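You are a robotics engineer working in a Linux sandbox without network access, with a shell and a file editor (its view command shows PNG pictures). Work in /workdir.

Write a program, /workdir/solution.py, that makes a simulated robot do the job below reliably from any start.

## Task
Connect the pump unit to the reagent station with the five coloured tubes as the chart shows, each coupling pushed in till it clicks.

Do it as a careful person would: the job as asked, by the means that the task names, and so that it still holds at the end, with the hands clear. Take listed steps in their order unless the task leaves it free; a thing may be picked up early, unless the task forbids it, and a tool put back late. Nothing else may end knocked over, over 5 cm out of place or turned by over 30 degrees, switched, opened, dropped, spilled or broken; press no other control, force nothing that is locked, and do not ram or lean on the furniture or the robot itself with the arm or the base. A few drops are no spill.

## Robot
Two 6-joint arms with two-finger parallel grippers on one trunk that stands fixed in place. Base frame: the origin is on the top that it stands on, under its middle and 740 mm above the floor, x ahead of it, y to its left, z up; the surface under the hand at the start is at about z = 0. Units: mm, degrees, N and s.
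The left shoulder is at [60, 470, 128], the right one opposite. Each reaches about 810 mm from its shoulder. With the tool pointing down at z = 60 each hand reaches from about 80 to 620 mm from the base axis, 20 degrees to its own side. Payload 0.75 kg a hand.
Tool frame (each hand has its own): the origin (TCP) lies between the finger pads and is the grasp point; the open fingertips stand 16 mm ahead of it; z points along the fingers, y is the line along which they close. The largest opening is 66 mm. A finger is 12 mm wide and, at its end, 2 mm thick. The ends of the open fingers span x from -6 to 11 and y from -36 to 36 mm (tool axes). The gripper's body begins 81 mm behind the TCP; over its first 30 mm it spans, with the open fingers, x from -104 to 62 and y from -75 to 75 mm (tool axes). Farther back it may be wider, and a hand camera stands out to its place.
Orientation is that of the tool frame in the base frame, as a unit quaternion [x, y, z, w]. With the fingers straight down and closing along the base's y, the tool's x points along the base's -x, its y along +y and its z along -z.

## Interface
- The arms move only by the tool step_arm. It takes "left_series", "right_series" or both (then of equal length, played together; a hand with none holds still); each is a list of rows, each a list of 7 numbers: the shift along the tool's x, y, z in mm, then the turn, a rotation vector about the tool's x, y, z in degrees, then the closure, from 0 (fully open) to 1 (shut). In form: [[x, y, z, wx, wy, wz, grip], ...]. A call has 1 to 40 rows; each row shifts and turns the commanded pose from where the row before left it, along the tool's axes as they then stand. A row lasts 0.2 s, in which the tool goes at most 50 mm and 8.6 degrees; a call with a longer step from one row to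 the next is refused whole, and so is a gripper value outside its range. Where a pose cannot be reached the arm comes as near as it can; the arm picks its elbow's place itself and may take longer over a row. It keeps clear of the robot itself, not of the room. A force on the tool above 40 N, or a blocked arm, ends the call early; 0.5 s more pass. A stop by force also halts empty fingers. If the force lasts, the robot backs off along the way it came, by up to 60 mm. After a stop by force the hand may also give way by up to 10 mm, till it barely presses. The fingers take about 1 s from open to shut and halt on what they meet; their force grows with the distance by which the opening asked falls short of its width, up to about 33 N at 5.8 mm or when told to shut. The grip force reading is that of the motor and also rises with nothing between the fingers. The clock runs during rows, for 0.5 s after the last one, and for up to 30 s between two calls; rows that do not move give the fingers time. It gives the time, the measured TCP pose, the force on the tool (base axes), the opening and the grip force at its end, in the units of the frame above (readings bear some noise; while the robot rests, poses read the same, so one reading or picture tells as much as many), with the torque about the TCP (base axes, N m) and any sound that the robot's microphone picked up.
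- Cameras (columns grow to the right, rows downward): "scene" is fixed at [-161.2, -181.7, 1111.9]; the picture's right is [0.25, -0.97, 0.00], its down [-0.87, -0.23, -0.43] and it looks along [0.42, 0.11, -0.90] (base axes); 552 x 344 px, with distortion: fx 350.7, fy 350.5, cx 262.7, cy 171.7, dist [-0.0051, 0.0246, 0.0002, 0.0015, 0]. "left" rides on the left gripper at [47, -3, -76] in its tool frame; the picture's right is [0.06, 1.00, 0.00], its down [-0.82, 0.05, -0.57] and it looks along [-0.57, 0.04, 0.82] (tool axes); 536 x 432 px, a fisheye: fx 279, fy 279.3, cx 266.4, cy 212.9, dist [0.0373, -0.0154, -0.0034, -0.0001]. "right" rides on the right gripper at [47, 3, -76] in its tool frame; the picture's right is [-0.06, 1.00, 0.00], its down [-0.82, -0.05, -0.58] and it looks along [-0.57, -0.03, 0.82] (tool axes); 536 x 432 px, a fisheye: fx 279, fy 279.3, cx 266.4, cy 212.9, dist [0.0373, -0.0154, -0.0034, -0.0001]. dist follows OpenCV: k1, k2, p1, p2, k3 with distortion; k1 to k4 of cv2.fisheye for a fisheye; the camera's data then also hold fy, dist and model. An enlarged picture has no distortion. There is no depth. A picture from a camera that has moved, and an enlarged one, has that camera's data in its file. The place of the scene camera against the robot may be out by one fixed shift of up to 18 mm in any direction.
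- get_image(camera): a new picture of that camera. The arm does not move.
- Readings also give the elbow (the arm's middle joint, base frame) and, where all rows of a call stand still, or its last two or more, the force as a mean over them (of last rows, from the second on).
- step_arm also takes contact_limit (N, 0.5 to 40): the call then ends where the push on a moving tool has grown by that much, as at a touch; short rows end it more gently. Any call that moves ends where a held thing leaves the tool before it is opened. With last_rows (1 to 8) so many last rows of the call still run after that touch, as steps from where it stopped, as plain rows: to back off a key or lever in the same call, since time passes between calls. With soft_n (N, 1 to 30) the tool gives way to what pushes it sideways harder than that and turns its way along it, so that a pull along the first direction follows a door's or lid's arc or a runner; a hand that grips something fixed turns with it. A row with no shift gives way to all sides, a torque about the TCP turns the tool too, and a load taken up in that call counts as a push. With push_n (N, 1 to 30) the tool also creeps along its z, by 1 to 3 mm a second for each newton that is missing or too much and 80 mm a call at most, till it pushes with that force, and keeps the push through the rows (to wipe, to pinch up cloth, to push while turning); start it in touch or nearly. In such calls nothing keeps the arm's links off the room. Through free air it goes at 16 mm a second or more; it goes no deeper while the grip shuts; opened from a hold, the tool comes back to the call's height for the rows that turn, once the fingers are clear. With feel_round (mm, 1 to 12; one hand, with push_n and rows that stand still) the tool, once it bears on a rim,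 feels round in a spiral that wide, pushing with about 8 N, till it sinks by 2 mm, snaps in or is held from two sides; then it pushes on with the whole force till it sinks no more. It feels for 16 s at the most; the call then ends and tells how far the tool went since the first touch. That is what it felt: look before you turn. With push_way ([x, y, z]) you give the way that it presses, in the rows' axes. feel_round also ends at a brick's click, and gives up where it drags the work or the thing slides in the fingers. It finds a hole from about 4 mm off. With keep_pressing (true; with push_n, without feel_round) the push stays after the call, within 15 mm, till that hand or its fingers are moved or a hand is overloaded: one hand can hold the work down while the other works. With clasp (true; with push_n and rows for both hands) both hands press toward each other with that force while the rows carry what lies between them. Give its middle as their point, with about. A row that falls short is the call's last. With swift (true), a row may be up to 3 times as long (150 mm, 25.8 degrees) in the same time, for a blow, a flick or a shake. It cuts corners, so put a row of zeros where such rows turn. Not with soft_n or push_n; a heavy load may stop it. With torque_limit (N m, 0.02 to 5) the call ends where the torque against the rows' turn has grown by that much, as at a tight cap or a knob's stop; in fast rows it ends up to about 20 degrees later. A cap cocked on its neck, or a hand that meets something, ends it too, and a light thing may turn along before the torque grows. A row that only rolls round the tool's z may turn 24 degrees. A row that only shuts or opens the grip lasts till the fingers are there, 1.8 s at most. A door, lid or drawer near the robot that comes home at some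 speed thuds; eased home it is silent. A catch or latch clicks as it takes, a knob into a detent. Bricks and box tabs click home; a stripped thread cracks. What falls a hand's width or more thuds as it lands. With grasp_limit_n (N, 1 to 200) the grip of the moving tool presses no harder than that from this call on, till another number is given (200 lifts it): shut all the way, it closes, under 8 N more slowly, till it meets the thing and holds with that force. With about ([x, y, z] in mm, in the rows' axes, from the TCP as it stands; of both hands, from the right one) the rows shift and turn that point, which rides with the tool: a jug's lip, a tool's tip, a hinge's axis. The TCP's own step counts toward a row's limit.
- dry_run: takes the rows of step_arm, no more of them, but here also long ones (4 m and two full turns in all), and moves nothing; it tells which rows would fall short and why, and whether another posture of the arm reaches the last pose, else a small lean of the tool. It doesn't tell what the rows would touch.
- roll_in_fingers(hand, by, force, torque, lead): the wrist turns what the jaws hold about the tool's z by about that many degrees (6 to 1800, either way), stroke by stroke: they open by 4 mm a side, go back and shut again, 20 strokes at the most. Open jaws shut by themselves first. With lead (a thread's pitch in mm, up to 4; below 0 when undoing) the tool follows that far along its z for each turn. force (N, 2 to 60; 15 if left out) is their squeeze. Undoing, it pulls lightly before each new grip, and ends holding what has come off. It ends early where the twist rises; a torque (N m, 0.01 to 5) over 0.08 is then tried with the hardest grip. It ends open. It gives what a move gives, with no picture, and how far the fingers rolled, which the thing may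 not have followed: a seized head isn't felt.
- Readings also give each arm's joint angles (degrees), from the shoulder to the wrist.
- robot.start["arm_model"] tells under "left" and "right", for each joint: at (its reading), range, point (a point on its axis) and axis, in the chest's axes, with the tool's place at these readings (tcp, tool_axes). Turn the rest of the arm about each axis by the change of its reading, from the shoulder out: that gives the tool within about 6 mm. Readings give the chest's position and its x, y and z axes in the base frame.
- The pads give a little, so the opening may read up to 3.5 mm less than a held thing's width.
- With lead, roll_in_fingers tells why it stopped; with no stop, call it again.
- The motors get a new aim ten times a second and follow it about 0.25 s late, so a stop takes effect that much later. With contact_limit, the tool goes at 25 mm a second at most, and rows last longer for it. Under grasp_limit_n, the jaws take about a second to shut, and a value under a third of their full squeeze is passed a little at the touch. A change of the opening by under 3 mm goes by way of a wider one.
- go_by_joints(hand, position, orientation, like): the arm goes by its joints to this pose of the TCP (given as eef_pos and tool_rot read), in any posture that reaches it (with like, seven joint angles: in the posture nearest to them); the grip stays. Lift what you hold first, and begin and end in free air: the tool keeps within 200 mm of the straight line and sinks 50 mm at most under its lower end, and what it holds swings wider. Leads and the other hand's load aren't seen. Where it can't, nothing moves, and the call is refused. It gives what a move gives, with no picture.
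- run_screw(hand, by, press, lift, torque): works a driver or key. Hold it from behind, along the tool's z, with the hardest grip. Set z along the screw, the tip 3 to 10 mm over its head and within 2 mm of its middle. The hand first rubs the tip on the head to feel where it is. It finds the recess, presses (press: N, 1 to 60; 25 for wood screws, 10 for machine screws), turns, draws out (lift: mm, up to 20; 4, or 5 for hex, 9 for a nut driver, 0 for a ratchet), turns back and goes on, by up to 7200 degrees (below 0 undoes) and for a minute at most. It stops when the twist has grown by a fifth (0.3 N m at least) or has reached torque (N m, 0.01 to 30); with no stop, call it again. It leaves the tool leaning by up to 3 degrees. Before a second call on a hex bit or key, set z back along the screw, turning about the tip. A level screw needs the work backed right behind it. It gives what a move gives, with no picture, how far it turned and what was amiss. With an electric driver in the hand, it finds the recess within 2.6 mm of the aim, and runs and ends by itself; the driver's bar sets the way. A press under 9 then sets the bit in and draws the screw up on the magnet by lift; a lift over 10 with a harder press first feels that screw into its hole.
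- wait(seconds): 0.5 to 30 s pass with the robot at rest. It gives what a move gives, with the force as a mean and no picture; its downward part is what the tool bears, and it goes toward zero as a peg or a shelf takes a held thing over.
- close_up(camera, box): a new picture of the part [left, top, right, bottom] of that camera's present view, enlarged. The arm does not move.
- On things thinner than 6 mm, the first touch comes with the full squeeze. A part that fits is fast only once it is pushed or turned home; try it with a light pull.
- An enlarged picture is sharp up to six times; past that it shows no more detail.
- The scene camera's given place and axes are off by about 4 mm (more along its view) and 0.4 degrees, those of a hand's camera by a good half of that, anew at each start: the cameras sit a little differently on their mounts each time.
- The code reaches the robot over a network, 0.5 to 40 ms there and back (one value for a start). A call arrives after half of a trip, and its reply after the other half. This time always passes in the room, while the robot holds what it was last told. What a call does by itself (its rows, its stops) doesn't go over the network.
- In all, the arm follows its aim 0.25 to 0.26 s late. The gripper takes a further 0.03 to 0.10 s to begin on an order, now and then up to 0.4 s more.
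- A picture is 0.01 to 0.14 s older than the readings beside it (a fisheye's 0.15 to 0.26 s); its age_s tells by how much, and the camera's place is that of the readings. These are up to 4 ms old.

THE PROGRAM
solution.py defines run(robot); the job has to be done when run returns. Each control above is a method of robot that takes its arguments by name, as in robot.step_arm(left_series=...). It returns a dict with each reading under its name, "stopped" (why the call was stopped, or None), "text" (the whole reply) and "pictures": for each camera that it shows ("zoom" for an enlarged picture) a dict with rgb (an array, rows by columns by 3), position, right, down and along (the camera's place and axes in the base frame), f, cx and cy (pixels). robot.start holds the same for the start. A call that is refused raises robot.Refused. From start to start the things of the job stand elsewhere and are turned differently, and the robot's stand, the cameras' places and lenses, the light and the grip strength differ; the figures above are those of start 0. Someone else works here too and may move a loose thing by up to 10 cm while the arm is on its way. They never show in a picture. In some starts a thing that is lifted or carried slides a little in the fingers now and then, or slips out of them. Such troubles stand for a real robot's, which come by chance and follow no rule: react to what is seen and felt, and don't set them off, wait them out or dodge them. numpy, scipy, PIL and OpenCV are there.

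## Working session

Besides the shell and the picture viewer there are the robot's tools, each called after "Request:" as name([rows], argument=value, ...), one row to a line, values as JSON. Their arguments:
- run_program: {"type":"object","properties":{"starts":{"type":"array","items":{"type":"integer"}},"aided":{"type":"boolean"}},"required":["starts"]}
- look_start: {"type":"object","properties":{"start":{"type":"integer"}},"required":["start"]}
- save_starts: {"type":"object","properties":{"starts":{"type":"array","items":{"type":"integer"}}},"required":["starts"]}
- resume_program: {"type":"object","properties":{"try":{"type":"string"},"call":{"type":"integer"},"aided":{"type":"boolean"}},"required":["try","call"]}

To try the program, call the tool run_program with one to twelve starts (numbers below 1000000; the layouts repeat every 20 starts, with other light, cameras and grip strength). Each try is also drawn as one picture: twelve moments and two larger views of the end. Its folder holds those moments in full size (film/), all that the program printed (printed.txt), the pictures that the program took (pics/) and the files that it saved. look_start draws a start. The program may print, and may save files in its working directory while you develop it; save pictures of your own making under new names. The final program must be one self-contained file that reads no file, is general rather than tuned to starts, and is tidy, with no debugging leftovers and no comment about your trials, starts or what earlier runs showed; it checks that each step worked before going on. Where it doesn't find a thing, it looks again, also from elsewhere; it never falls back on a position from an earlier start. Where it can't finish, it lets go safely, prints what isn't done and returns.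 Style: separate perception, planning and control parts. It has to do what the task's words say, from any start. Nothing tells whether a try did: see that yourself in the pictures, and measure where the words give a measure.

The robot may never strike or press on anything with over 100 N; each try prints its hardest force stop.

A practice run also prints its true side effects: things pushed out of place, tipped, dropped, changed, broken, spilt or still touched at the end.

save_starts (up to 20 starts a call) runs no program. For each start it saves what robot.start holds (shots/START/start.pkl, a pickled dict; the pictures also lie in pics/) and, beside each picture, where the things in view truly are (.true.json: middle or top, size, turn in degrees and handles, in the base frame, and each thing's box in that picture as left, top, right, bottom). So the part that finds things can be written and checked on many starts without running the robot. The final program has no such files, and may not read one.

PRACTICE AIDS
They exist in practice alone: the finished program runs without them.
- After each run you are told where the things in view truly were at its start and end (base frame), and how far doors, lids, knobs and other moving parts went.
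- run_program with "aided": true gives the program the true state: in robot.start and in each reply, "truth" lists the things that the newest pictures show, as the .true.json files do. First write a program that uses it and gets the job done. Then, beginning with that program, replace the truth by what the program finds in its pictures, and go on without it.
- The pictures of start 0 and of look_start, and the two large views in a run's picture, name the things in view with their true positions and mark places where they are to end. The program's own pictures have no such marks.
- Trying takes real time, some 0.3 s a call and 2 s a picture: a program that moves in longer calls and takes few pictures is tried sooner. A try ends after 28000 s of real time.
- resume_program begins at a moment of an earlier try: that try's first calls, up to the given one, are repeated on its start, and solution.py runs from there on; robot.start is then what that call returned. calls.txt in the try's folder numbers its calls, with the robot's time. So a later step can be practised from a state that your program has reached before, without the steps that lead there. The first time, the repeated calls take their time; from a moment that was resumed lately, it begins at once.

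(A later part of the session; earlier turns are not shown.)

```bash
cd /workdir; ls; ls parts dev; wc -l parts/*; cat parts/00_head.py parts/10_geometry.py parts/15_kinematics.py
```

```text
__pycache__
dev
parts
pics
runs
shots
solution.py
start0
v
dev:
P.py
an1.py
base.py
build.sh
cal.pkl
cal.py
cal2.py
dims.py
e1.py
e2.py
e3.py
fing.pkl
fing.py
geo.py
hook.py
kin0.py
last.py
main.py
mont.py
replay.py
sim.py
state.py
state.sh
t1.py
t2.py
t3.py
t4.py
t5.py
t6.py
t_cal.py
t_fing.py
t_route.py

parts:
00_head.py
10_geometry.py
15_kinematics.py
20_coupling.py
25_fingers.py
30_ports.py
40_calibration.py
50_room.py
52_routes.py
54_grasps.py
60_arm.py
70_survey.py
80_handling.py
90_job.py
    8 parts/00_head.py
  119 parts/10_geometry.py
   52 parts/15_kinematics.py
  235 parts/20_coupling.py
   31 parts/25_fingers.py
   66 parts/30_ports.py
  129 parts/40_calibration.py
   69 parts/50_room.py
   83 parts/52_routes.py
  101 parts/54_grasps.py
  136 parts/60_arm.py
   83 parts/70_survey.py
  165 parts/80_handling.py
  107 parts/90_job.py
 1384 total
"""Connect the pump unit to the reagent station with five coloured tubes, as the chart shows."""

import itertools

import cv2
import numpy as np
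from scipy.optimize import least_squares
from scipy.spatial.transform import Rotation
# ---------------------------------------------------------------- geometry

UP = np.array([0.0, 0.0, 1.0])


def unit(v):
    return v / np.linalg.norm(v)


def turn(axis, degrees):
    return Rotation.from_euler(axis, degrees, degrees=True).as_matrix()


def wrap(degrees):
    return (degrees + 180.0) % 360.0 - 180.0


class Pose:
    """A rigid placement: rotation R and position p (mm)."""

    def __init__(self, R=None, p=(0, 0, 0)):
        self.R = np.eye(3) if R is None else np.asarray(R, float)
        self.p = np.asarray(p, float)

    def __matmul__(self, other):
        return Pose(self.R @ other.R, self.R @ other.p + self.p)

    def __call__(self, points):
        return np.asarray(points, float) @ self.R.T + self.p

    def inv(self):
        return Pose(self.R.T, -self.R.T @ self.p)

    def shifted(self, by):
        """Moved along the outer frame's axes."""
        return Pose(self.R, self.p + by)

    def nudged(self, step):
        """Moved by a shift (mm) and a rotation vector (degrees) in its own axes."""
        return self @ Pose(Rotation.from_rotvec(step[3:6], degrees=True).as_matrix(), step[:3])

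    def step_to(self, other):
        """The step with which nudged() gives the other pose."""
        rel = self.inv() @ other
        return np.r_[rel.p, Rotation.from_matrix(rel.R).as_rotvec(degrees=True)]

    @property
    def heading(self):
        return float(np.degrees(np.arctan2(self.R[1, 0], self.R[0, 0])))


def level(x, y, z, heading):
    return Pose(turn("z", heading), (x, y, z))


class View:
    """A picture with its camera. The camera's pose has x right, y down and z along the view."""

    def __init__(self, picture):
        self.rgb = picture["rgb"]
        axes = np.column_stack([picture["right"], picture["down"], picture["along"]])
        self.pose = Pose(Rotation.from_matrix(axes).as_matrix(), picture["position"])
        self.focal = np.array([picture["f"], picture.get("fy", picture["f"])], float)
        self.centre = np.array([picture["cx"], picture["cy"]], float)
        self.fisheye = picture.get("model") == "fisheye"
        self.dist = np.asarray(picture.get("dist", np.zeros(5)), float)
        self.size = np.array(self.rgb.shape[1::-1])

    def project(self, points, pose=None):
        """Pixels of points in the base frame; the camera stands at pose, if that is given."""
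        pose = pose or self.pose
        local = (np.asarray(points, float) - pose.p) @ pose.R
        k = self.dist
        if self.fisheye:
            off = np.maximum(np.linalg.norm(local[..., :2], axis=-1, keepdims=True), 1e-9)
            a = np.arctan2(off, local[..., 2:])
            xy = local[..., :2] / off * a * (1 + k[0] * a**2 + k[1] * a**4 + k[2] * a**6 + k[3] * a**8)
        else:
            xy = local[..., :2] / np.maximum(local[..., 2:], 1e-3)
            if k.any():
                x, y = xy[..., 0], xy[..., 1]
                rr = x * x + y * y
                gain = 1 + k[0] * rr + k[1] * rr**2 + k[4] * rr**3
                xy = np.stack([x * gain + 2 * k[2] * x * y + k[3] * (rr + 2 * x * x),
                               y * gain + 2 * k[3] * x * y + k[2] * (rr + 2 * y * y)], -1)
        return xy * self.focal + self.centre

    def rays(self, pixels):
        """Unit rays through the pixels, in the camera's own axes."""
        xy = ((np.asarray(pixels, float) - self.centre) / self.focal).reshape(-1, 1, 2)
        if len(xy) and self.dist.any():
            undistort = cv2.fisheye.undistortPoints if self.fisheye else cv2.undistortPoints
            xy = undistort(xy, np.eye(3), self.dist)
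        rays = np.c_[xy.reshape(-1, 2), np.ones(len(xy))]
        return rays / np.linalg.norm(rays, axis=1, keepdims=True)

    def at_height(self, pixels, z):
        rays = self.rays(pixels) @ self.pose.R.T
        return self.pose.p + rays * ((z - self.pose.p[2]) / np.minimum(rays[:, 2:], -1e-6))

    def shows(self, pixels, margin=0):
        return np.all((pixels >= margin) & (pixels <= self.size - 1 - margin), axis=-1)

    def box_round(self, pixels, margin):
        """Left, top, right and bottom of the part of the picture that holds these pixels."""
        first = np.clip(pixels.min(0) - margin, 0, self.size - 41)
        last = np.clip(pixels.max(0) + margin, first + 40, self.size - 1)
        return [int(v) for v in (*first, *last)]

    def scale_at(self, point):
        """Pixels per millimetre at the point's distance."""
        return self.focal[0] / np.linalg.norm(point - self.pose.p)


def sample(image, pixels):
    """The image's values at fractional pixels."""
    flat = np.asarray(pixels, np.float32).reshape(-1, pixels.shape[-2], 2)
    values = cv2.remap(image, flat, None, cv2.INTER_LINEAR, borderMode=cv2.BORDER_REPLICATE)
    return values.reshape(pixels.shape[:-1] + image.shape[2:])
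class Chain:
    """One arm's kinematics, from the robot's own model of it."""

    JOINTS = [0, 1, 3, 4, 5, 6]

    def __init__(self, model, chest):
        self.at = np.array(model["at"])[self.JOINTS]
        self.limits = np.array(model["range"])[self.JOINTS]
        self.points = np.array(model["point"])[self.JOINTS] + chest
        self.axes = np.array([unit(np.array(model["axis"][k])) for k in self.JOINTS])
        self.skew = np.array([np.cross(np.eye(3), a) for a in self.axes])
        self.tool = Pose(Rotation.from_matrix(np.array(model["tool_axes"]).T).as_matrix(), model["tcp"] + chest)

    def links(self, q):
        """The tool's pose, and each joint's point and axis."""
        R, p, points, axes = np.eye(3), np.zeros(3), [], []
        for point, axis, K, a in zip(self.points, self.axes, self.skew, np.radians(q - self.at)):
            points.append(R @ point + p)
            axes.append(R @ axis)
            R = R @ (np.eye(3) + np.sin(a) * K + (1 - np.cos(a)) * K @ K)
            p = points[-1] - R @ point
        return Pose(R, p) @ self.tool, np.array(points), np.array(axes)

    def forward(self, q):
        return self.links(q)[0]

    def slopes(self, q, point):
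        """How a point that rides on the tool moves with each joint (mm a radian, a row for each joint)."""
        _, points, axes = self.links(q)
        return np.cross(axes, point - points)

    def allows(self, q, margin):
        return bool(np.all((q > self.limits[:, 0] + margin) & (q < self.limits[:, 1] - margin)))

    def inverse(self, pose, near):
        """The joint angles for a pose that follow on from the near ones, or None if it is out of reach."""
        q = np.array(near, float)
        for _ in range(40):
            now, points, axes = self.links(q)
            error = np.r_[pose.p - now.p, 200 * cv2.Rodrigues(pose.R @ now.R.T)[0].ravel()]
            if np.abs(error).max() < 0.01:
                return q
            slopes = np.c_[np.cross(axes, now.p - points), 200 * axes].T
            step = np.degrees(np.linalg.solve(slopes.T @ slopes + np.eye(6), slopes.T @ error))
            q += step * min(1.0, 20 / np.abs(step).max())
        return None


def hand_pose(position, heading, pitch, roll=0.0):
    """The tool pointing down, leaned toward the heading by pitch and then about the heading by roll."""
    return Pose(turn("z", heading) @ turn("x", roll) @ turn("y", -pitch) @ np.diag([-1.0, 1.0, -1.0]), position)
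```

```bash
cd /workdir; cat parts/20_coupling.py parts/25_fingers.py parts/30_ports.py
```

```text
# ---------------------------------------------------------------- perception: couplings
# A coupling's frame: origin in the middle of its square body, x toward its nose, z up.

COLOURS = ("green", "yellow", "blue", "black", "red")
BODY_HALF = np.array([14.0, 8.0, 8.0])
NOSE_TIP = 28.0
RELIEF_END = -24.0
TUBE_RADIUS = 2.5


def rounded_box(half, radius):
    ways = np.array([unit(np.array(w, float)) for w in itertools.product(range(3), repeat=3) if any(w)])
    octant = half - radius + radius * ways
    return np.unique(np.vstack([octant * s for s in itertools.product((-1, 1), repeat=3)]).round(2), axis=0)


def lathe(*rings, corners=20):
    a = np.linspace(0, 2 * np.pi, corners, endpoint=False)
    return np.vstack([np.c_[np.full(len(a), x), r * np.cos(a), r * np.sin(a)] for x, r in rings])


BODY = rounded_box(BODY_HALF, 2.75)
RELIEF = lathe((-BODY_HALF[0], 4.3), (RELIEF_END, 3.65))
NOSE = lathe((BODY_HALF[0], 3.0), (NOSE_TIP - 0.5, 3.0), (NOSE_TIP + 0.2, 2.3))
STUB = lathe((RELIEF_END, TUBE_RADIUS), (RELIEF_END - 12, TUBE_RADIUS))


class Paint:
    """A picture's colours, freed of the cast of its light."""

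    def __init__(self, rgb):
        image = cv2.GaussianBlur(rgb.astype(np.float32), (0, 0), 0.7)
        few = image[::4, ::4].reshape(-1, 3)
        top = few.max(1)
        grey = few[(top > 70) & (top < 250) & (top - few.min(1) < 0.3 * top)]
        if len(grey) < 50:
            grey = np.full((1, 3), 140.0, np.float32)
        cast = np.median(grey / grey.mean(1, keepdims=True), axis=0)
        self.image = image / cast
        self.value = self.image.max(2)
        self.level = float(np.median(grey.mean(1)))
        self.chroma = (self.value - self.image.min(2)) / (self.value + 20)

    def tint(self, colour):
        """About 1 where the picture has the colour and 0 or less elsewhere."""
        r, g, b = np.moveaxis(self.image, 2, 0)
        if colour == "black":
            return np.log(0.85 * self.level / (self.value + 5)) / 0.7 - 3 * np.maximum(self.chroma - 0.2, 0)
        lead, full = {"red": (r - np.maximum(1.25 * g, b), 0.5), "green": (g - np.maximum(r, b), 0.3),
                      "blue": (b - np.maximum(r, g), 0.4), "yellow": (np.minimum(r, 2 * g - 0.8 * r) - b, 0.5)}[colour]
        return np.clip(lead / (self.value + 20) / full, 0, 1.2)


def hull_of(view, points):
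    return cv2.convexHull(view.project(points).astype(np.float32))


def within(hull, pixels, margin=0.0):
    """Which pixels lie in a convex outline that has been widened by the margin."""
    a = hull.reshape(-1, 2)
    edge = np.roll(a, -1, 0) - a
    normal = np.c_[edge[:, 1], -edge[:, 0]] / np.maximum(np.linalg.norm(edge, axis=1, keepdims=True), 1e-9)
    return (pixels @ normal.T - (a * normal).sum(1)).max(1) < margin


def outline(view, pose, part, step):
    """Evenly spaced points of a convex part's outline (in its own frame) and their outward normals in the picture."""
    pixels = view.project(pose(part))
    ring = cv2.convexHull(pixels.astype(np.float32), returnPoints=False).ravel()
    ring = np.r_[ring, ring[0]]
    edges = np.diff(pixels[ring], axis=0)
    lengths = np.maximum(np.linalg.norm(edges, axis=1), 1e-9)
    run = np.r_[0, np.cumsum(lengths)]
    at = np.arange(step / 2, run[-1], step)
    k = np.minimum(np.searchsorted(run, at) - 1, len(edges) - 1)
    share = ((at - run[k]) / lengths[k])[:, None]
    points = part[ring[k]] * (1 - share) + part[ring[k + 1]] * share
    return points, np.c_[edges[k, 1], -edges[k, 0]] / lengths[k, None]


def find_edges(field, pixels, normals, reach):
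    """Where the field falls most steeply along each normal: the offset, and the height of that fall."""
    step = max(0.5, reach / 30)
    s = np.arange(-reach - 4 * step, reach + 4.5 * step, step)
    profile = sample(field, pixels[:, None] + s[None, :, None] * normals[:, None])
    fall = profile[:, :-6] + profile[:, 1:-5] - profile[:, 5:-1] - profile[:, 6:]
    s = s[3:-3]
    k = np.argmax((fall * np.exp(-0.5 * (s / reach) ** 2))[:, 1:-1], axis=1) + 1
    rows = np.arange(len(k))
    before, peak, after = fall[rows, k - 1], fall[rows, k], fall[rows, k + 1]
    fine = np.clip(0.5 * (before - after) / np.minimum(before - 2 * peak + after, -1e-6), -1, 1)
    return s[k] + fine * step, peak / 2


class Fit:
    """A fitted pose, the share of each part's outline that lies on an edge, and how many points that is."""

    def __init__(self, pose, support=(0.0,), count=(0,)):
        self.pose, self.support, self.count = pose, support, count


def fit_outline(view, parts_at, start, spread, reaches, prior=None):
    """Pull a model's outline onto the picture's edges.

    parts_at(pose) lists (field, points, normals) for each part; the field falls outward across its outline.
    spread tells how far the pose may lie from the prior (mm and degrees, in its own axes)."""
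    fit, prior = Fit(start), prior or start
    stiff = 1 / np.asarray(spread, float) ** 2
    for reach in reaches:
        pose = fit.pose
        parts = parts_at(pose)
        if sum(len(points) for _, points, _ in parts) < 12:
            return Fit(pose, [0.0] * len(parts), [0] * len(parts))
        scale = view.scale_at(pose.p)
        found = [find_edges(field, view.project(pose(points)), normals, max(reach * scale, 2.0))
                 for field, points, normals in parts if len(points)]
        offset, height = (np.concatenate(column) for column in zip(*found))
        points, normals = (np.vstack([part[k] for part in parts]) for k in (1, 2))
        target = view.project(pose(points)) + offset[:, None] * normals
        clear = height > 0.15
        noise = max(0.12 * reach * scale, 0.7)

        def misses(at):
            return ((view.project(at(points)) - target) * normals).sum(1)

        for _ in range(4):
            miss = misses(pose)
            slopes = np.column_stack([(misses(pose.nudged(d)) - miss) / 0.05 for d in 0.05 * np.eye(6)])
            weight = clear / (noise**2 + miss**2)
            pose = pose.nudged(np.linalg.solve(slopes.T @ (slopes * weight[:, None]) + np.diag(stiff),
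                                               stiff * pose.step_to(prior) - slopes.T @ (weight * miss)))
        good = np.split(clear & (np.abs(misses(pose)) < max(0.4 * scale, 1.2)),
                        np.cumsum([len(part[1]) for part in parts])[:-1])
        fit = Fit(pose, [g.sum() / max(len(g), 1) for g in good], [int(g.sum()) for g in good])
    return fit


def uncovered(pixels, covers, margin):
    free = np.ones(len(pixels), bool)
    for hull in covers:
        free &= ~within(hull, pixels, margin)
    return free


def coupling_outlines(view, pose, hidden):
    """Outline points and normals of a coupling's body, strain relief and nose.

    What the hidden outlines or the picture's border cover is left out, unless hidden is None."""
    scale = view.scale_at(pose.p)
    body, relief, nose, stub = (hull_of(view, pose(part)) for part in (BODY, RELIEF, NOSE, STUB))
    from_ahead = pose.inv()(view.pose.p)[0] > BODY_HALF[0]
    found = []
    for part, covers in ((BODY, [relief, stub] + [nose] * int(from_ahead)), (RELIEF, [body, stub]), (NOSE, [body])):
        points, normals = outline(view, pose, part, max(0.7 * scale, 1.0))
        pixels = view.project(pose(points))
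        free = uncovered(pixels, covers, 0.5 * scale)
        if hidden is not None:
            free &= uncovered(pixels, hidden, scale) & view.shows(pixels, 3)
        found.append((points[free], normals[free]))
    return tuple(zip(*found))


def coupling_parts(view, paint, colour, hidden):
    tint = paint.tint(colour)
    fields = (tint, tint, 3 * np.log(paint.image.min(2) + 20))
    return lambda pose: list(zip(fields, *coupling_outlines(view, pose, hidden)))


def likeness(scale, parts):
    """How much each part's field falls from well inside its outline to well outside it, on the whole."""
    score = 0.0
    for (field, pixels, normals), gap, share in zip(parts, (2.5, 1.8, 1.6), (1.0, 0.4, 0.5)):
        if len(pixels):
            inner, outer = (sample(field, pixels + side * gap * scale * normals) for side in (-1, 1))
            score += share * np.clip(inner - outer, -0.5, 0.8).mean()
    return score


def coupling_score(view, fit):
    """The share of a whole coupling's outline that the fit has found in the picture."""
    whole = [len(part) for part in coupling_outlines(view, fit.pose, None)[0]]
    return float(np.average(np.minimum(np.array(fit.count) / np.maximum(whole, 1), 1), weights=(0.6, 0.2, 0.2)))


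def find_couplings(view, paint, colour, hidden=(), allowed=None, spread=(20, 20, 0.5, 1, 1, 30)):
    """All couplings of a colour that lie on the table, as fits, the best first."""
    depth = cv2.distanceTransform((paint.tint(colour) > 0.5).astype(np.uint8), cv2.DIST_L2, 5)
    peaks = np.argwhere((depth > 1.5) & (depth >= cv2.dilate(depth, np.ones((7, 7), np.uint8))))[:, ::-1]
    if not len(peaks):
        return []
    places = view.at_height(peaks, BODY_HALF[2])
    radii = depth[peaks[:, 1], peaks[:, 0]] * np.linalg.norm(places - view.pose.p, axis=1) / view.focal[0]
    keep = (radii > 4.5) & (radii < 16) & uncovered(peaks, hidden, 0)
    if allowed is not None:
        keep &= allowed(places)
    parts_at = coupling_parts(view, paint, colour, hidden)
    tried, fits = [], []
    for place in places[keep][np.argsort(-radii[keep])]:
        if any(np.linalg.norm(place - other) < 7 for other in tried):
            continue
        tried.append(place)
        guesses = []
        for heading in range(0, 360, 20):
            pose = level(*place, heading)
            parts = [(field, view.project(pose(points)), normals) for field, points, normals in parts_at(pose)]
            guesses.append((likeness(view.scale_at(place), parts), heading))
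        for score, heading in sorted(guesses, reverse=True)[:3]:
            if score > 0.3:
                fit = fit_outline(view, parts_at, level(*place, heading), spread, (6, 4, 3, 2, 1.2, 0.8))
                fit.score = coupling_score(view, fit)
                if fit.score > 0.6:
                    fits.append(fit)
    return distinct(fits)


def distinct(fits):
    """The fits without repeats, the best first."""
    kept = []
    for fit in sorted(fits, key=lambda f: -f.score):
        if all(np.linalg.norm(fit.pose.p - other.pose.p) > 20 for other in kept):
            kept.append(fit)
    return kept


def refit_coupling(view, colour, guesses, spread):
    """The first good fit of a coupling from one of the guessed poses, in a picture from a hand; or None."""
    parts_at = coupling_parts(view, Paint(view.rgb), colour, finger_hulls(view))
    best = None
    for guess in guesses:
        fit = fit_outline(view, parts_at, guess, spread, (6, 4, 3, 2, 1.2, 0.8, 0.6), guesses[0])
        if fit.count[0] >= 25 and fit.support[0] > (best.support[0] if best else 0.65):
            best = fit
            if fit.support[0] > 0.93:
                break
    return best and best.pose
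# ---------------------------------------------------------------- perception: the hand's own fingers

FINGER = np.array([[8.7, 0.1, 15.3], [8.7, 2.1, 15.3], [-1, 0.1, 14.7], [-1, 2.1, 14.7],
                   [20, 29, -43], [20, 6, -43], [-26.5, 7.1, -57], [-26.5, 25, -57]])
FINGERTIP = np.array([3.85, 0.0, 15.0])


def fingers(opening):
    """The corners of both fingers in the tool's frame."""
    one = FINGER + [0, max(opening, 0) / 2, 0]
    return [one, one * [1, -1, 1]]


def finger_hulls(view):
    return [hull_of(view, view.tool(finger)) for finger in fingers(view.opening)]


def fingertip_shift(view):
    """How far the fingers stand from where the camera's data put them (tool axes), or None if they do not show."""
    dark = -np.log(Paint(view.rgb).value + 5)

    def parts_at(pose):
        parts = []
        for finger in fingers(view.opening):
            points, normals = outline(view, pose, finger, 0.6 * view.scale_at(pose.p))
            near_tip = (points[:, 2] > -12) & view.shows(view.project(pose(points)), 5)
            parts.append((dark, points[near_tip], normals[near_tip]))
        return parts

    fit = fit_outline(view, parts_at, view.tool, (3, 3, 3, 0.01, 0.01, 0.01), (5, 4, 2.5, 1.5, 0.8, 0.8))
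    return view.tool.step_to(fit.pose)[:3] if min(fit.support) > 0.7 else None
# ---------------------------------------------------------------- perception: ports
# A unit's frame: origin in its middle port, x into the face, y to the robot's left, z up.

PORT_PITCH = 54.0
PORT_HEIGHT = 60.0
RING = lathe((0, 11.0), corners=60)


def port_place(index):
    """The place of a port in its unit's frame, counted from the left."""
    return np.array([0.0, (2 - index) * PORT_PITCH, 0.0])


def ring_centres(view):
    """Pixels of the middles of all dark grey rings round a darker hole."""
    paint = Paint(view.rgb)
    grey = paint.image.mean(2)
    found = []
    for level in np.geomspace(50, 170, 10):
        contours, _ = cv2.findContours((grey < level).astype(np.uint8), cv2.RETR_LIST, cv2.CHAIN_APPROX_NONE)
        for contour in contours:
            if not 20 < len(contour) < 500:
                continue
            centre, (short, long), angle = cv2.fitEllipse(contour)
            if not 4 < short < 200 or long > 3.6 * short or any(np.hypot(*(f - centre)) < long / 2 for f in found):
                continue
            axes = turn("z", angle)[:2, :2] * [short / 2, long / 2]
            radii = np.linalg.norm((contour[:, 0] - centre) @ np.linalg.inv(axes).T, axis=1)
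            if np.abs(radii - 1).mean() * short / 2 > 0.3 + 0.008 * short:
                continue
            a = np.linspace(0, 2 * np.pi, 16, endpoint=False)
            circles = centre + np.array([0.12, 0.7, 1.35])[:, None, None] * (np.c_[np.cos(a), np.sin(a)] @ axes.T)
            hole, ring, face = np.median(sample(grey, circles), axis=1)
            if hole < 0.88 * ring and ring < 0.85 * face and np.median(sample(paint.chroma, circles)[1]) < 0.3:
                found.append(np.array(centre))
    return np.array(found).reshape(-1, 2)


def port_rows(points):
    """The poses of units whose five ports are all among the points, the best supported first."""
    guesses = []
        span = a - b
        if abs(np.linalg.norm(span) / PORT_PITCH - 4) < 0.5 and abs(span[0]) < 0.6 * span[1]:
            hits = np.linalg.norm((points[:, None] - np.linspace(a, b, 5)) / [15, 9, 9], axis=2) < 1
            if hits.any(0).all():
                guesses.append((hits.sum(), level(*(a + b) / 2, np.degrees(np.arctan2(-span[0], span[1])))))
    rows = []
    for _, pose in sorted(guesses, key=lambda guess: -guess[0]):
        if all(np.linalg.norm(pose.p - other.p) > 5 * PORT_PITCH for other in rows):
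            rows.append(pose)
    return rows


def refit_port(view, guess, hidden, spread, reaches):
    """A port's pose from the edge of its ring, or None if too little of that shows."""
    dark = -1.5 * np.log(Paint(view.rgb).value + 5)

    def parts_at(pose):
        scale = view.scale_at(pose.p)
        points, normals = outline(view, pose, RING, 0.6 * scale)
        free = uncovered(view.project(pose(points)), hidden, 1.5 * scale)
        return [(dark, points[free], normals[free])]

    fit = fit_outline(view, parts_at, guess, (*spread, 0.01, 0.01, 0.01), reaches)
    return fit.pose if fit.count[0] >= 18 and fit.support[0] > 0.6 else None
```

```bash
cd /workdir; cat parts/40_calibration.py parts/50_room.py parts/52_routes.py parts/54_grasps.py
```

```text
# ---------------------------------------------------------------- perception: one frame for all cameras

WORK_AREA = np.array([[-60.0, -530.0], [540.0, 530.0]])
ARM_FEET = np.array([[60.0, 470.0], [60.0, -470.0]])
FOOT_RADIUS = 100.0
POLE_RADIUS = 48.0


def on_open_table(points):
    xy = points[..., :2]
    inside = np.all((xy > WORK_AREA[0]) & (xy < WORK_AREA[1]), axis=-1) & (np.linalg.norm(xy, axis=-1) > POLE_RADIUS)
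    return inside & (np.linalg.norm(xy[..., None, :] - ARM_FEET, axis=-1).min(-1) > FOOT_RADIUS - 20)


class Sighting:
    """A thing seen by a camera: its place in that camera's axes, and how sure its distance is."""

    def __init__(self, arm, view, thing, local, distance_known):
        self.arm, self.view, self.thing = arm, view, thing
        self.way, self.distance = unit(local), np.linalg.norm(local)
        self.distance_weight = 1 / (1 + 0.02 * self.distance) if distance_known else 0.0


class Calibration:
    """Finds the joints' offsets, the scene camera's shift and the two units' places from shared sightings."""

    def __init__(self, arms, scene):
        self.arms, self.scene = arms, scene
        self.scene_shift = np.zeros(6)
        self.couplings = {}
        self.units = {}
        self.sightings = []
        self.ring_views = []

    def add_view(self, view, arm=None):
        paint = Paint(view.rgb)
        hidden = finger_hulls(view) if arm else ()
        spread = (20, 20, 15, 4, 4, 30) if arm else (20, 20, 0.5, 1, 1, 30)
        for colour in COLOURS:
            for fit in find_couplings(view, paint, colour, hidden, on_open_table, spread)[:2]:
                if fit.score > 0.85:
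                    key = (colour, fit.pose.p[1] > 0)
                    self.couplings.setdefault(key, level(*fit.pose.p[:2], BODY_HALF[2], fit.pose.heading))
                    self.sightings.append(Sighting(arm, view, key, view.pose.inv()(fit.pose.p), arm is not None))
        if arm:
            self.ring_views.append((arm, view, view.rays(ring_centres(view))))

    def camera(self, arm, view):
        if arm is None:
            return self.scene.nudged(self.scene_shift) @ view.in_lens
        return arm.chain.forward(view.angles + arm.offsets) @ arm.camera @ view.in_lens

    def place_of(self, thing):
        if thing in self.couplings:
            return self.couplings[thing].p
        return self.units[thing[0]](port_place(thing[1]))

    def pack(self):
        units = [[*pose.p, pose.heading] for pose in self.units.values()]
        couplings = [pose.p[:2] for pose in self.couplings.values()]
        return np.concatenate([self.scene_shift, *(arm.offsets for arm in self.arms), *couplings, *units])

    def unpack(self, x):
        values = iter(x)

        def take(count):
            return np.fromiter(values, float, count)

        self.scene_shift = take(6)
        for arm in self.arms:
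            arm.offsets = take(6)
        self.couplings = {key: Pose(pose.R, (*take(2), BODY_HALF[2])) for key, pose in self.couplings.items()}
        self.units = {name: level(*take(4)) for name in self.units}

    def misses(self):
        cameras, misses = {}, []
        for s in self.sightings:
            if id(s.view) not in cameras:
                cameras[id(s.view)] = self.camera(s.arm, s.view).inv()
            local = cameras[id(s.view)](self.place_of(s.thing))
            along = local @ s.way
            across = (local - along * s.way) / (0.6 + 0.003 * s.distance if s.arm else 0.6)
            misses.append(across + s.way * (along - s.distance) * s.distance_weight)
        return np.reshape(misses, (-1, 3))

    def adjust(self):
        spread = np.r_[10, 10, 10, 0.4, 0.4, 0.4, np.tile([1.5, 1.0, 1.2, 3.5, 2.0, 2.5], len(self.arms))]
        start = self.pack()

        def residuals(x):
            self.unpack(x)
            misses = self.misses()
            damped = misses / (1 + (misses**2).sum(1, keepdims=True) / tolerance**2) ** 0.35
            heights = [(pose.p[2] - PORT_HEIGHT) / 2 for pose in self.units.values()]
            return np.r_[damped.ravel(), heights, x[:len(spread)] / spread, (x - start)[len(spread):] / 100]

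        x = start
        for tolerance in (20.0, 2.5):
            x = least_squares(residuals, x, max_nfev=12, diff_step=None, xtol=1e-4).x
        self.unpack(x)

    def find_units(self):
        """Look for two rows of five evenly spaced rings; the left one is the pump's. Tells whether both were found."""
        seen = []
        for arm, view, rays in self.ring_views:
            camera = self.camera(arm, view)
            for ray in rays:
                way = camera.R @ ray
                if way[2] < -0.1:
                    distance = (PORT_HEIGHT - camera.p[2]) / way[2]
                    seen.append((arm, view, ray * distance, camera.p + way * distance))
        rows = port_rows(np.array([s[3] for s in seen]).reshape(-1, 3))
        if len(rows) < 2:
            return False
        self.units = dict(zip(("pump", "station"), sorted(rows[:2], key=lambda row: -row.p[1])))
        self.sightings = [s for s in self.sightings if s.thing in self.couplings]
        for arm, view, local, place in seen:
            for thing in itertools.product(self.units, range(5)):
                miss = place - self.place_of(thing)
                if abs(miss[1]) < 18 and abs(miss[0]) < 25:
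                    self.sightings.append(Sighting(arm, view, thing, local, False))
        return True

    def solve(self):
        """Fit everything to the sightings so far. Tells whether both units were found."""
        self.adjust()
        found = self.find_units()
        self.adjust()
        return found
# ---------------------------------------------------------------- planning: what to keep clear of

SIDE_WALLS = 565.0
NEAREST_FACE = 290.0
UNIT_BOXES = {"pump": [((0, -146, 0), (200, 146, 168)), ((-11, -130, 88), (0, 130, 132)), ((140, -190, 0), (220, 190, 480))],
              "station": [((0, -147, 0), (200, 147, 100)), ((25, -135, 0), (120, 135, 265))]}


def box_points(low, high, spacing=16.0):
    """Points along the edges of a box."""
    ticks = [np.linspace(a, b, int(np.ceil((b - a) / spacing)) + 1) for a, b in zip(low, high)]
    points = np.array(list(itertools.product(*ticks)))
    return points[((points == low) | (points == high)).sum(1) >= 2]


HAND_BODY = np.vstack([box_points((-20, -75, -106), (20, 75, -80)), box_points((42, -11, -97), (62, 11, -74)),
                       Pose(turn("y", 28), (-86, 0, -118))(box_points((-22, -22, -15), (22, 22, 15)))])


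def hand_points(opening):
    """Points on the gripper's hull, in the tool's frame."""
    share = np.linspace(0, 1, 8)[:, None, None]
    edges = [finger[:4] * (1 - share) + finger[[5, 4, 6, 7]] * share for finger in fingers(opening)]
    return np.vstack([HAND_BODY, *(e.reshape(-1, 3) for e in edges)])


class Box:
    def __init__(self, pose, low, high):
        self.half = (np.array(high) - low) / 2
        self.inward = (pose @ Pose(None, low + self.half)).inv()

    def distance(self, points):
        beyond = np.abs(self.inward(points)) - self.half
        return np.linalg.norm(np.maximum(beyond, 0), axis=-1) + np.minimum(beyond.max(-1), 0)


class Room:
    """The fixed things, and the couplings that have been plugged in."""

    def __init__(self):
        self.boxes = [Box(Pose(), (NEAREST_FACE, -380, 0), (700, 380, 265))]

    def place_units(self, units):
        self.boxes = [Box(pose.shifted(-UP * pose.p[2]), *box) for name, pose in units.items() for box in UNIT_BOXES[name]]

    def add_plug(self, port):
        self.boxes.append(Box(port, (RELIEF_END - BODY_HALF[0], -9, -9), (0, 9, 9)))

    def hides(self, points, eye):
        """Which of the points have a box between them and the eye."""
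        sight = points + np.linspace(0, 0.45, 60)[:, None, None] * (eye - points)
        return np.min([box.distance(sight) for box in self.boxes], axis=(0, 1)) < 0

    def distance(self, points):
        """How far each point is from the nearest thing other than the table."""
        xy = points[..., :2]
        feet = np.linalg.norm(xy[..., None, :] - ARM_FEET, axis=-1).min(-1) - FOOT_RADIUS
        return np.min([SIDE_WALLS + 8 - np.abs(points[..., 1]), np.linalg.norm(xy, axis=-1) - POLE_RADIUS,
                       np.maximum(feet, points[..., 2] - 130), *(box.distance(points) for box in self.boxes)], axis=0)

    def clearance(self, chain, q, hand):
        """The least distance of an arm at these joint angles, with these points on its tool, from the room's things."""
        tool, joints, axes = chain.links(q)
        shoulder, elbow, wrist = joints[1], joints[2], joints[4]
        share = np.linspace(0, 1, 7)[:, None]
        middles = np.vstack([elbow + share * (wrist - elbow), wrist + share * 0.4 * (tool.p - wrist)])
        sideways = 45 * abs(axes[1, 1]) + 22 * abs(axes[1, 0])
        upper_arm = SIDE_WALLS + 8 - max(abs(elbow[1]), abs(shoulder[1])) - sideways
        return min(self.distance(tool(hand)).min(), self.distance(middles).min() - 38, upper_arm)
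# ---------------------------------------------------------------- planning: ways for an arm

JOINT_MARGIN = 9.0
LEASH = 490.0
LEVER = np.array([5.0, 6.0, 5.0, 2.0, 3.0, 1.0])


class Blocked(Exception):
    """A move cannot be made, or was stopped on its way."""


def postures(chain, pose):
    """The joint angles for a pose with the elbow up and the wrist bent down, or None."""
    wrist = pose((0, 0, -200)) - chain.points[0]
    swing = np.sign(chain.axes[0, 2]) * np.degrees(np.arctan2(wrist[1], wrist[0]))
    for spin in (0, 120, -120):
        q = chain.inverse(pose, (swing, 10, 110, 0, 70, spin))
        if q is not None:
            q = wrap(q)
            if q[4] > 12 and abs(q[3]) < 100 and chain.allows(q, JOINT_MARGIN):
                return q
    return None


def straight(chain, q, pose):
    """Joint angles along the straight line from q to a pose, or None if the arm cannot follow it."""
    start, path = chain.forward(q), [q]
    step = start.step_to(pose)
    count = int(max(1, np.ceil(np.linalg.norm(step[:3]) / 15), np.ceil(np.linalg.norm(step[3:]) / 6)))
    for k in range(1, count + 1):
        q = chain.inverse(start.nudged(step * k / count), q)
        if q is None or not chain.allows(q, JOINT_MARGIN - 3) or np.abs(q - path[-1]).max() > 25:
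            return None
        path.append(q)
    return path


def swept(a, b):
    """Joint angles along the even turn of all joints from a to b."""
    return list(np.linspace(a, b, int(np.ceil(np.linalg.norm((b - a) * LEVER) / 18)) + 2))


def route(room, chain, q, goal, hand, heights, anchor=None):
    """A way from q to the goal's joint angles that is clear of the room and keeps the tool within these heights.

    With an anchor, where the other end of a carried tube is fixed, it also leaves that tube slack."""
    start, end = chain.forward(q), chain.forward(goal)
    low, high = min(heights[0], start.p[2] - 2, end.p[2] - 2), max(heights[1], start.p[2] + 5, end.p[2] + 5)
    margin = min(8.0, room.clearance(chain, q, hand) - 1, room.clearance(chain, goal, hand) - 1)
    leash = anchor is not None and max(LEASH, *(np.linalg.norm(pose.p - anchor) + 5 for pose in (start, end)))

    def free(at):
        place = chain.forward(at).p
        slack = anchor is None or np.linalg.norm(place - anchor) < leash
        return slack and low < place[2] < high and room.clearance(chain, at, hand) > margin

    def leg(a, b):
        for path in (straight(chain, a, chain.forward(b)), swept(a, b)):
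            if path and np.abs(path[-1] - b).max() < 1 and all(map(free, path)):
                return path
        return None

    direct = leg(q, goal)
    if direct:
        return direct
    side = np.sign(chain.points[0, 1])
    turned = chain.forward((q + goal) / 2).R
    stops = [postures(chain, Pose(R, (x, side * y, z))) for R in (turned, start.R, end.R) for x in (170, 230, 290, 360)
             for y in (60, 180, 300, 440) for z in np.linspace(low + 15, high - 15, 3)]
    stops = [s for s in stops if s is not None and free(s)]
    stops.sort(key=lambda s: np.linalg.norm((s - q) * LEVER) + np.linalg.norm((goal - s) * LEVER))
    outs, backs = [], []
    for stop in stops:
        out, back = leg(q, stop), leg(stop, goal)
        if out and back:
            return out + back[1:]
        outs += [out] * bool(out)
        backs += [back] * bool(back)
    for out, back in itertools.product(outs[:8], backs[:8]):
        middle = leg(out[-1], back[0])
        if middle:
            return out + middle[1:] + back[1:]
    raise Blocked(f"no clear way to {end.p.round()}")
# ---------------------------------------------------------------- planning: grasps

HOVER = 55.0
BEST_PITCH = 38
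LEAST_PLUG_PITCH = 30
SHIFT_COST = 25.0
COUPLING_LOW, COUPLING_HIGH = (RELIEF_END, -8, -8), (NOSE_TIP, 8, 8)


def upright(coupling):
    """The coupling's pose without any roll about its axis, and with its slope kept within bounds."""
    slope = np.clip(np.degrees(np.arcsin(coupling.R[2, 0])), -15, 15)
    return Pose(turn("z", coupling.heading) @ turn("y", -slope), coupling.p)


class Grasp:
    """A way to hold a coupling by the sides of its body.

    The fingers lean toward the nose by pitch and round the coupling's axis by roll; a flipped hand has its camera
    over the nose. Only a hand that leans well toward the nose fits in front of a port."""

    def __init__(self, pitch, roll, flipped, opening):
        self.pitch, self.roll, self.flipped, self.opening = pitch, roll, flipped, opening
        self.can_plug = pitch >= LEAST_PLUG_PITCH and not flipped
        self.hand = hand_points(opening)
        self.way_out = turn("x", roll) @ UP
        R = hand_pose((0, 0, 0), 0, pitch, roll).R @ turn("z", 180 * flipped)
        grip = Pose(R, np.array([-1, 0, -0.5]) - R @ FINGERTIP)
        self.rise = max(0.0, 1 - BODY_HALF[2] - grip(self.hand)[:, 2].min())
        self.grip = grip.shifted(UP * self.rise)
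        self.cost = (0.2 * abs(roll) + 0.1 * abs(pitch - BEST_PITCH) + 2 * flipped + 0.1 * (34 - opening) + self.rise
                     + SHIFT_COST * (not self.can_plug))

    def at(self, coupling, height=0.0):
        return upright(coupling) @ self.grip.shifted(self.way_out * height)

    def unrolled(self):
        return Grasp(self.pitch, 0, self.flipped, self.opening)


GRASPS = [Grasp(*ways) for ways in itertools.product((38, 30, 46, 15, 0, -15), (0, 10, -10, 20, -20, 30, -30, 38, -38),
                                                     (False, True), (34, 24))]
GRASPS = sorted((grasp for grasp in GRASPS if grasp.rise < 3), key=lambda grasp: grasp.cost)


def approach(arm, grasp, coupling, margin):
    """The joint angles at the grasp, if the arm can come down to it with this clearance; else None."""
    if arm.room.distance(grasp.at(coupling)(grasp.hand)).min() < margin:
        return None
    q = postures(arm.chain, grasp.at(coupling))
    way = q is not None and straight(arm.chain, q, grasp.at(coupling, HOVER))
    return q if way and all(arm.room.clearance(arm.chain, at, grasp.hand) >= margin for at in way) else None


def turns_short_way(arm, q, grasp, coupling, port):
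    """Whether the wrist can turn a coupling to its port without winding the tube round the hand."""
    there = postures(arm.chain, grasp.unrolled().at(port @ Pose(None, (-50, 0, 0))))
    if there is None:
        return False
    turned = arm.side * ((there[5] - q[5]) - (there[0] - q[0]))
    return abs(turned - wrap(port.heading - coupling.heading)) < 150


def crowding(points, others, margin):
    """How far the points reach into this margin round the other couplings."""
    return sum(max(0.0, margin - Box(other, COUPLING_LOW, COUPLING_HIGH).distance(points).min()) for other in others)


def choose_grasp(arm, coupling, port, others):
    """The best grasp of a coupling, whether it can be plugged in from that grasp, and the cost of the choice."""
    best = (None, False, np.inf)
    for grasp in GRASPS:
        if grasp.cost >= best[2]:
            break
        q = approach(arm, grasp, coupling, 1.0)
        if q is not None:
            direct = grasp.can_plug and turns_short_way(arm, q, grasp, coupling, port)
            tight = max(0.0, 7 - arm.room.clearance(arm.chain, q, grasp.hand))
            cost = (grasp.cost + SHIFT_COST * (grasp.can_plug and not direct) + 2 * tight
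                    + 3 * crowding(grasp.at(coupling)(grasp.hand), others, 4.0))
            if cost < best[2]:
                best = (grasp, direct, cost)
    return best


def choose_spot(arm, grasp, coupling, port, others, anchor):
    """A place near by to which this grasp can take a coupling, and where it can be grasped for plugging in."""
    steps = np.arange(-180, 181, 20)
    moves = sorted(itertools.product(steps, steps, (0, -20, 20, -45, 45)), key=lambda m: np.hypot(*m[:2]) + abs(m[2]))
    easy, holding = GRASPS[0], arm.q
    for dx, dy, swing in moves:
        spot = level(coupling.p[0] + dx, coupling.p[1] + dy, BODY_HALF[2], coupling.heading + swing)
        if (anchor is not None and np.linalg.norm(spot.p - anchor) > LEASH) or arm.room.distance(spot.p) < 80:
            continue
        if crowding(spot(box_points((-45, -18, 0), (35, 18, 1), 9)), others, 8.0):
            continue
        q, down = approach(arm, easy, spot, 15.0), approach(arm, grasp, spot, 8.0)
        if q is not None and down is not None and abs(down[5] - holding[5]) < 120:
            if abs(q[5]) < 155 and turns_short_way(arm, q, easy, spot, port):
                return spot
    raise Blocked("no free place to put the coupling down")
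```

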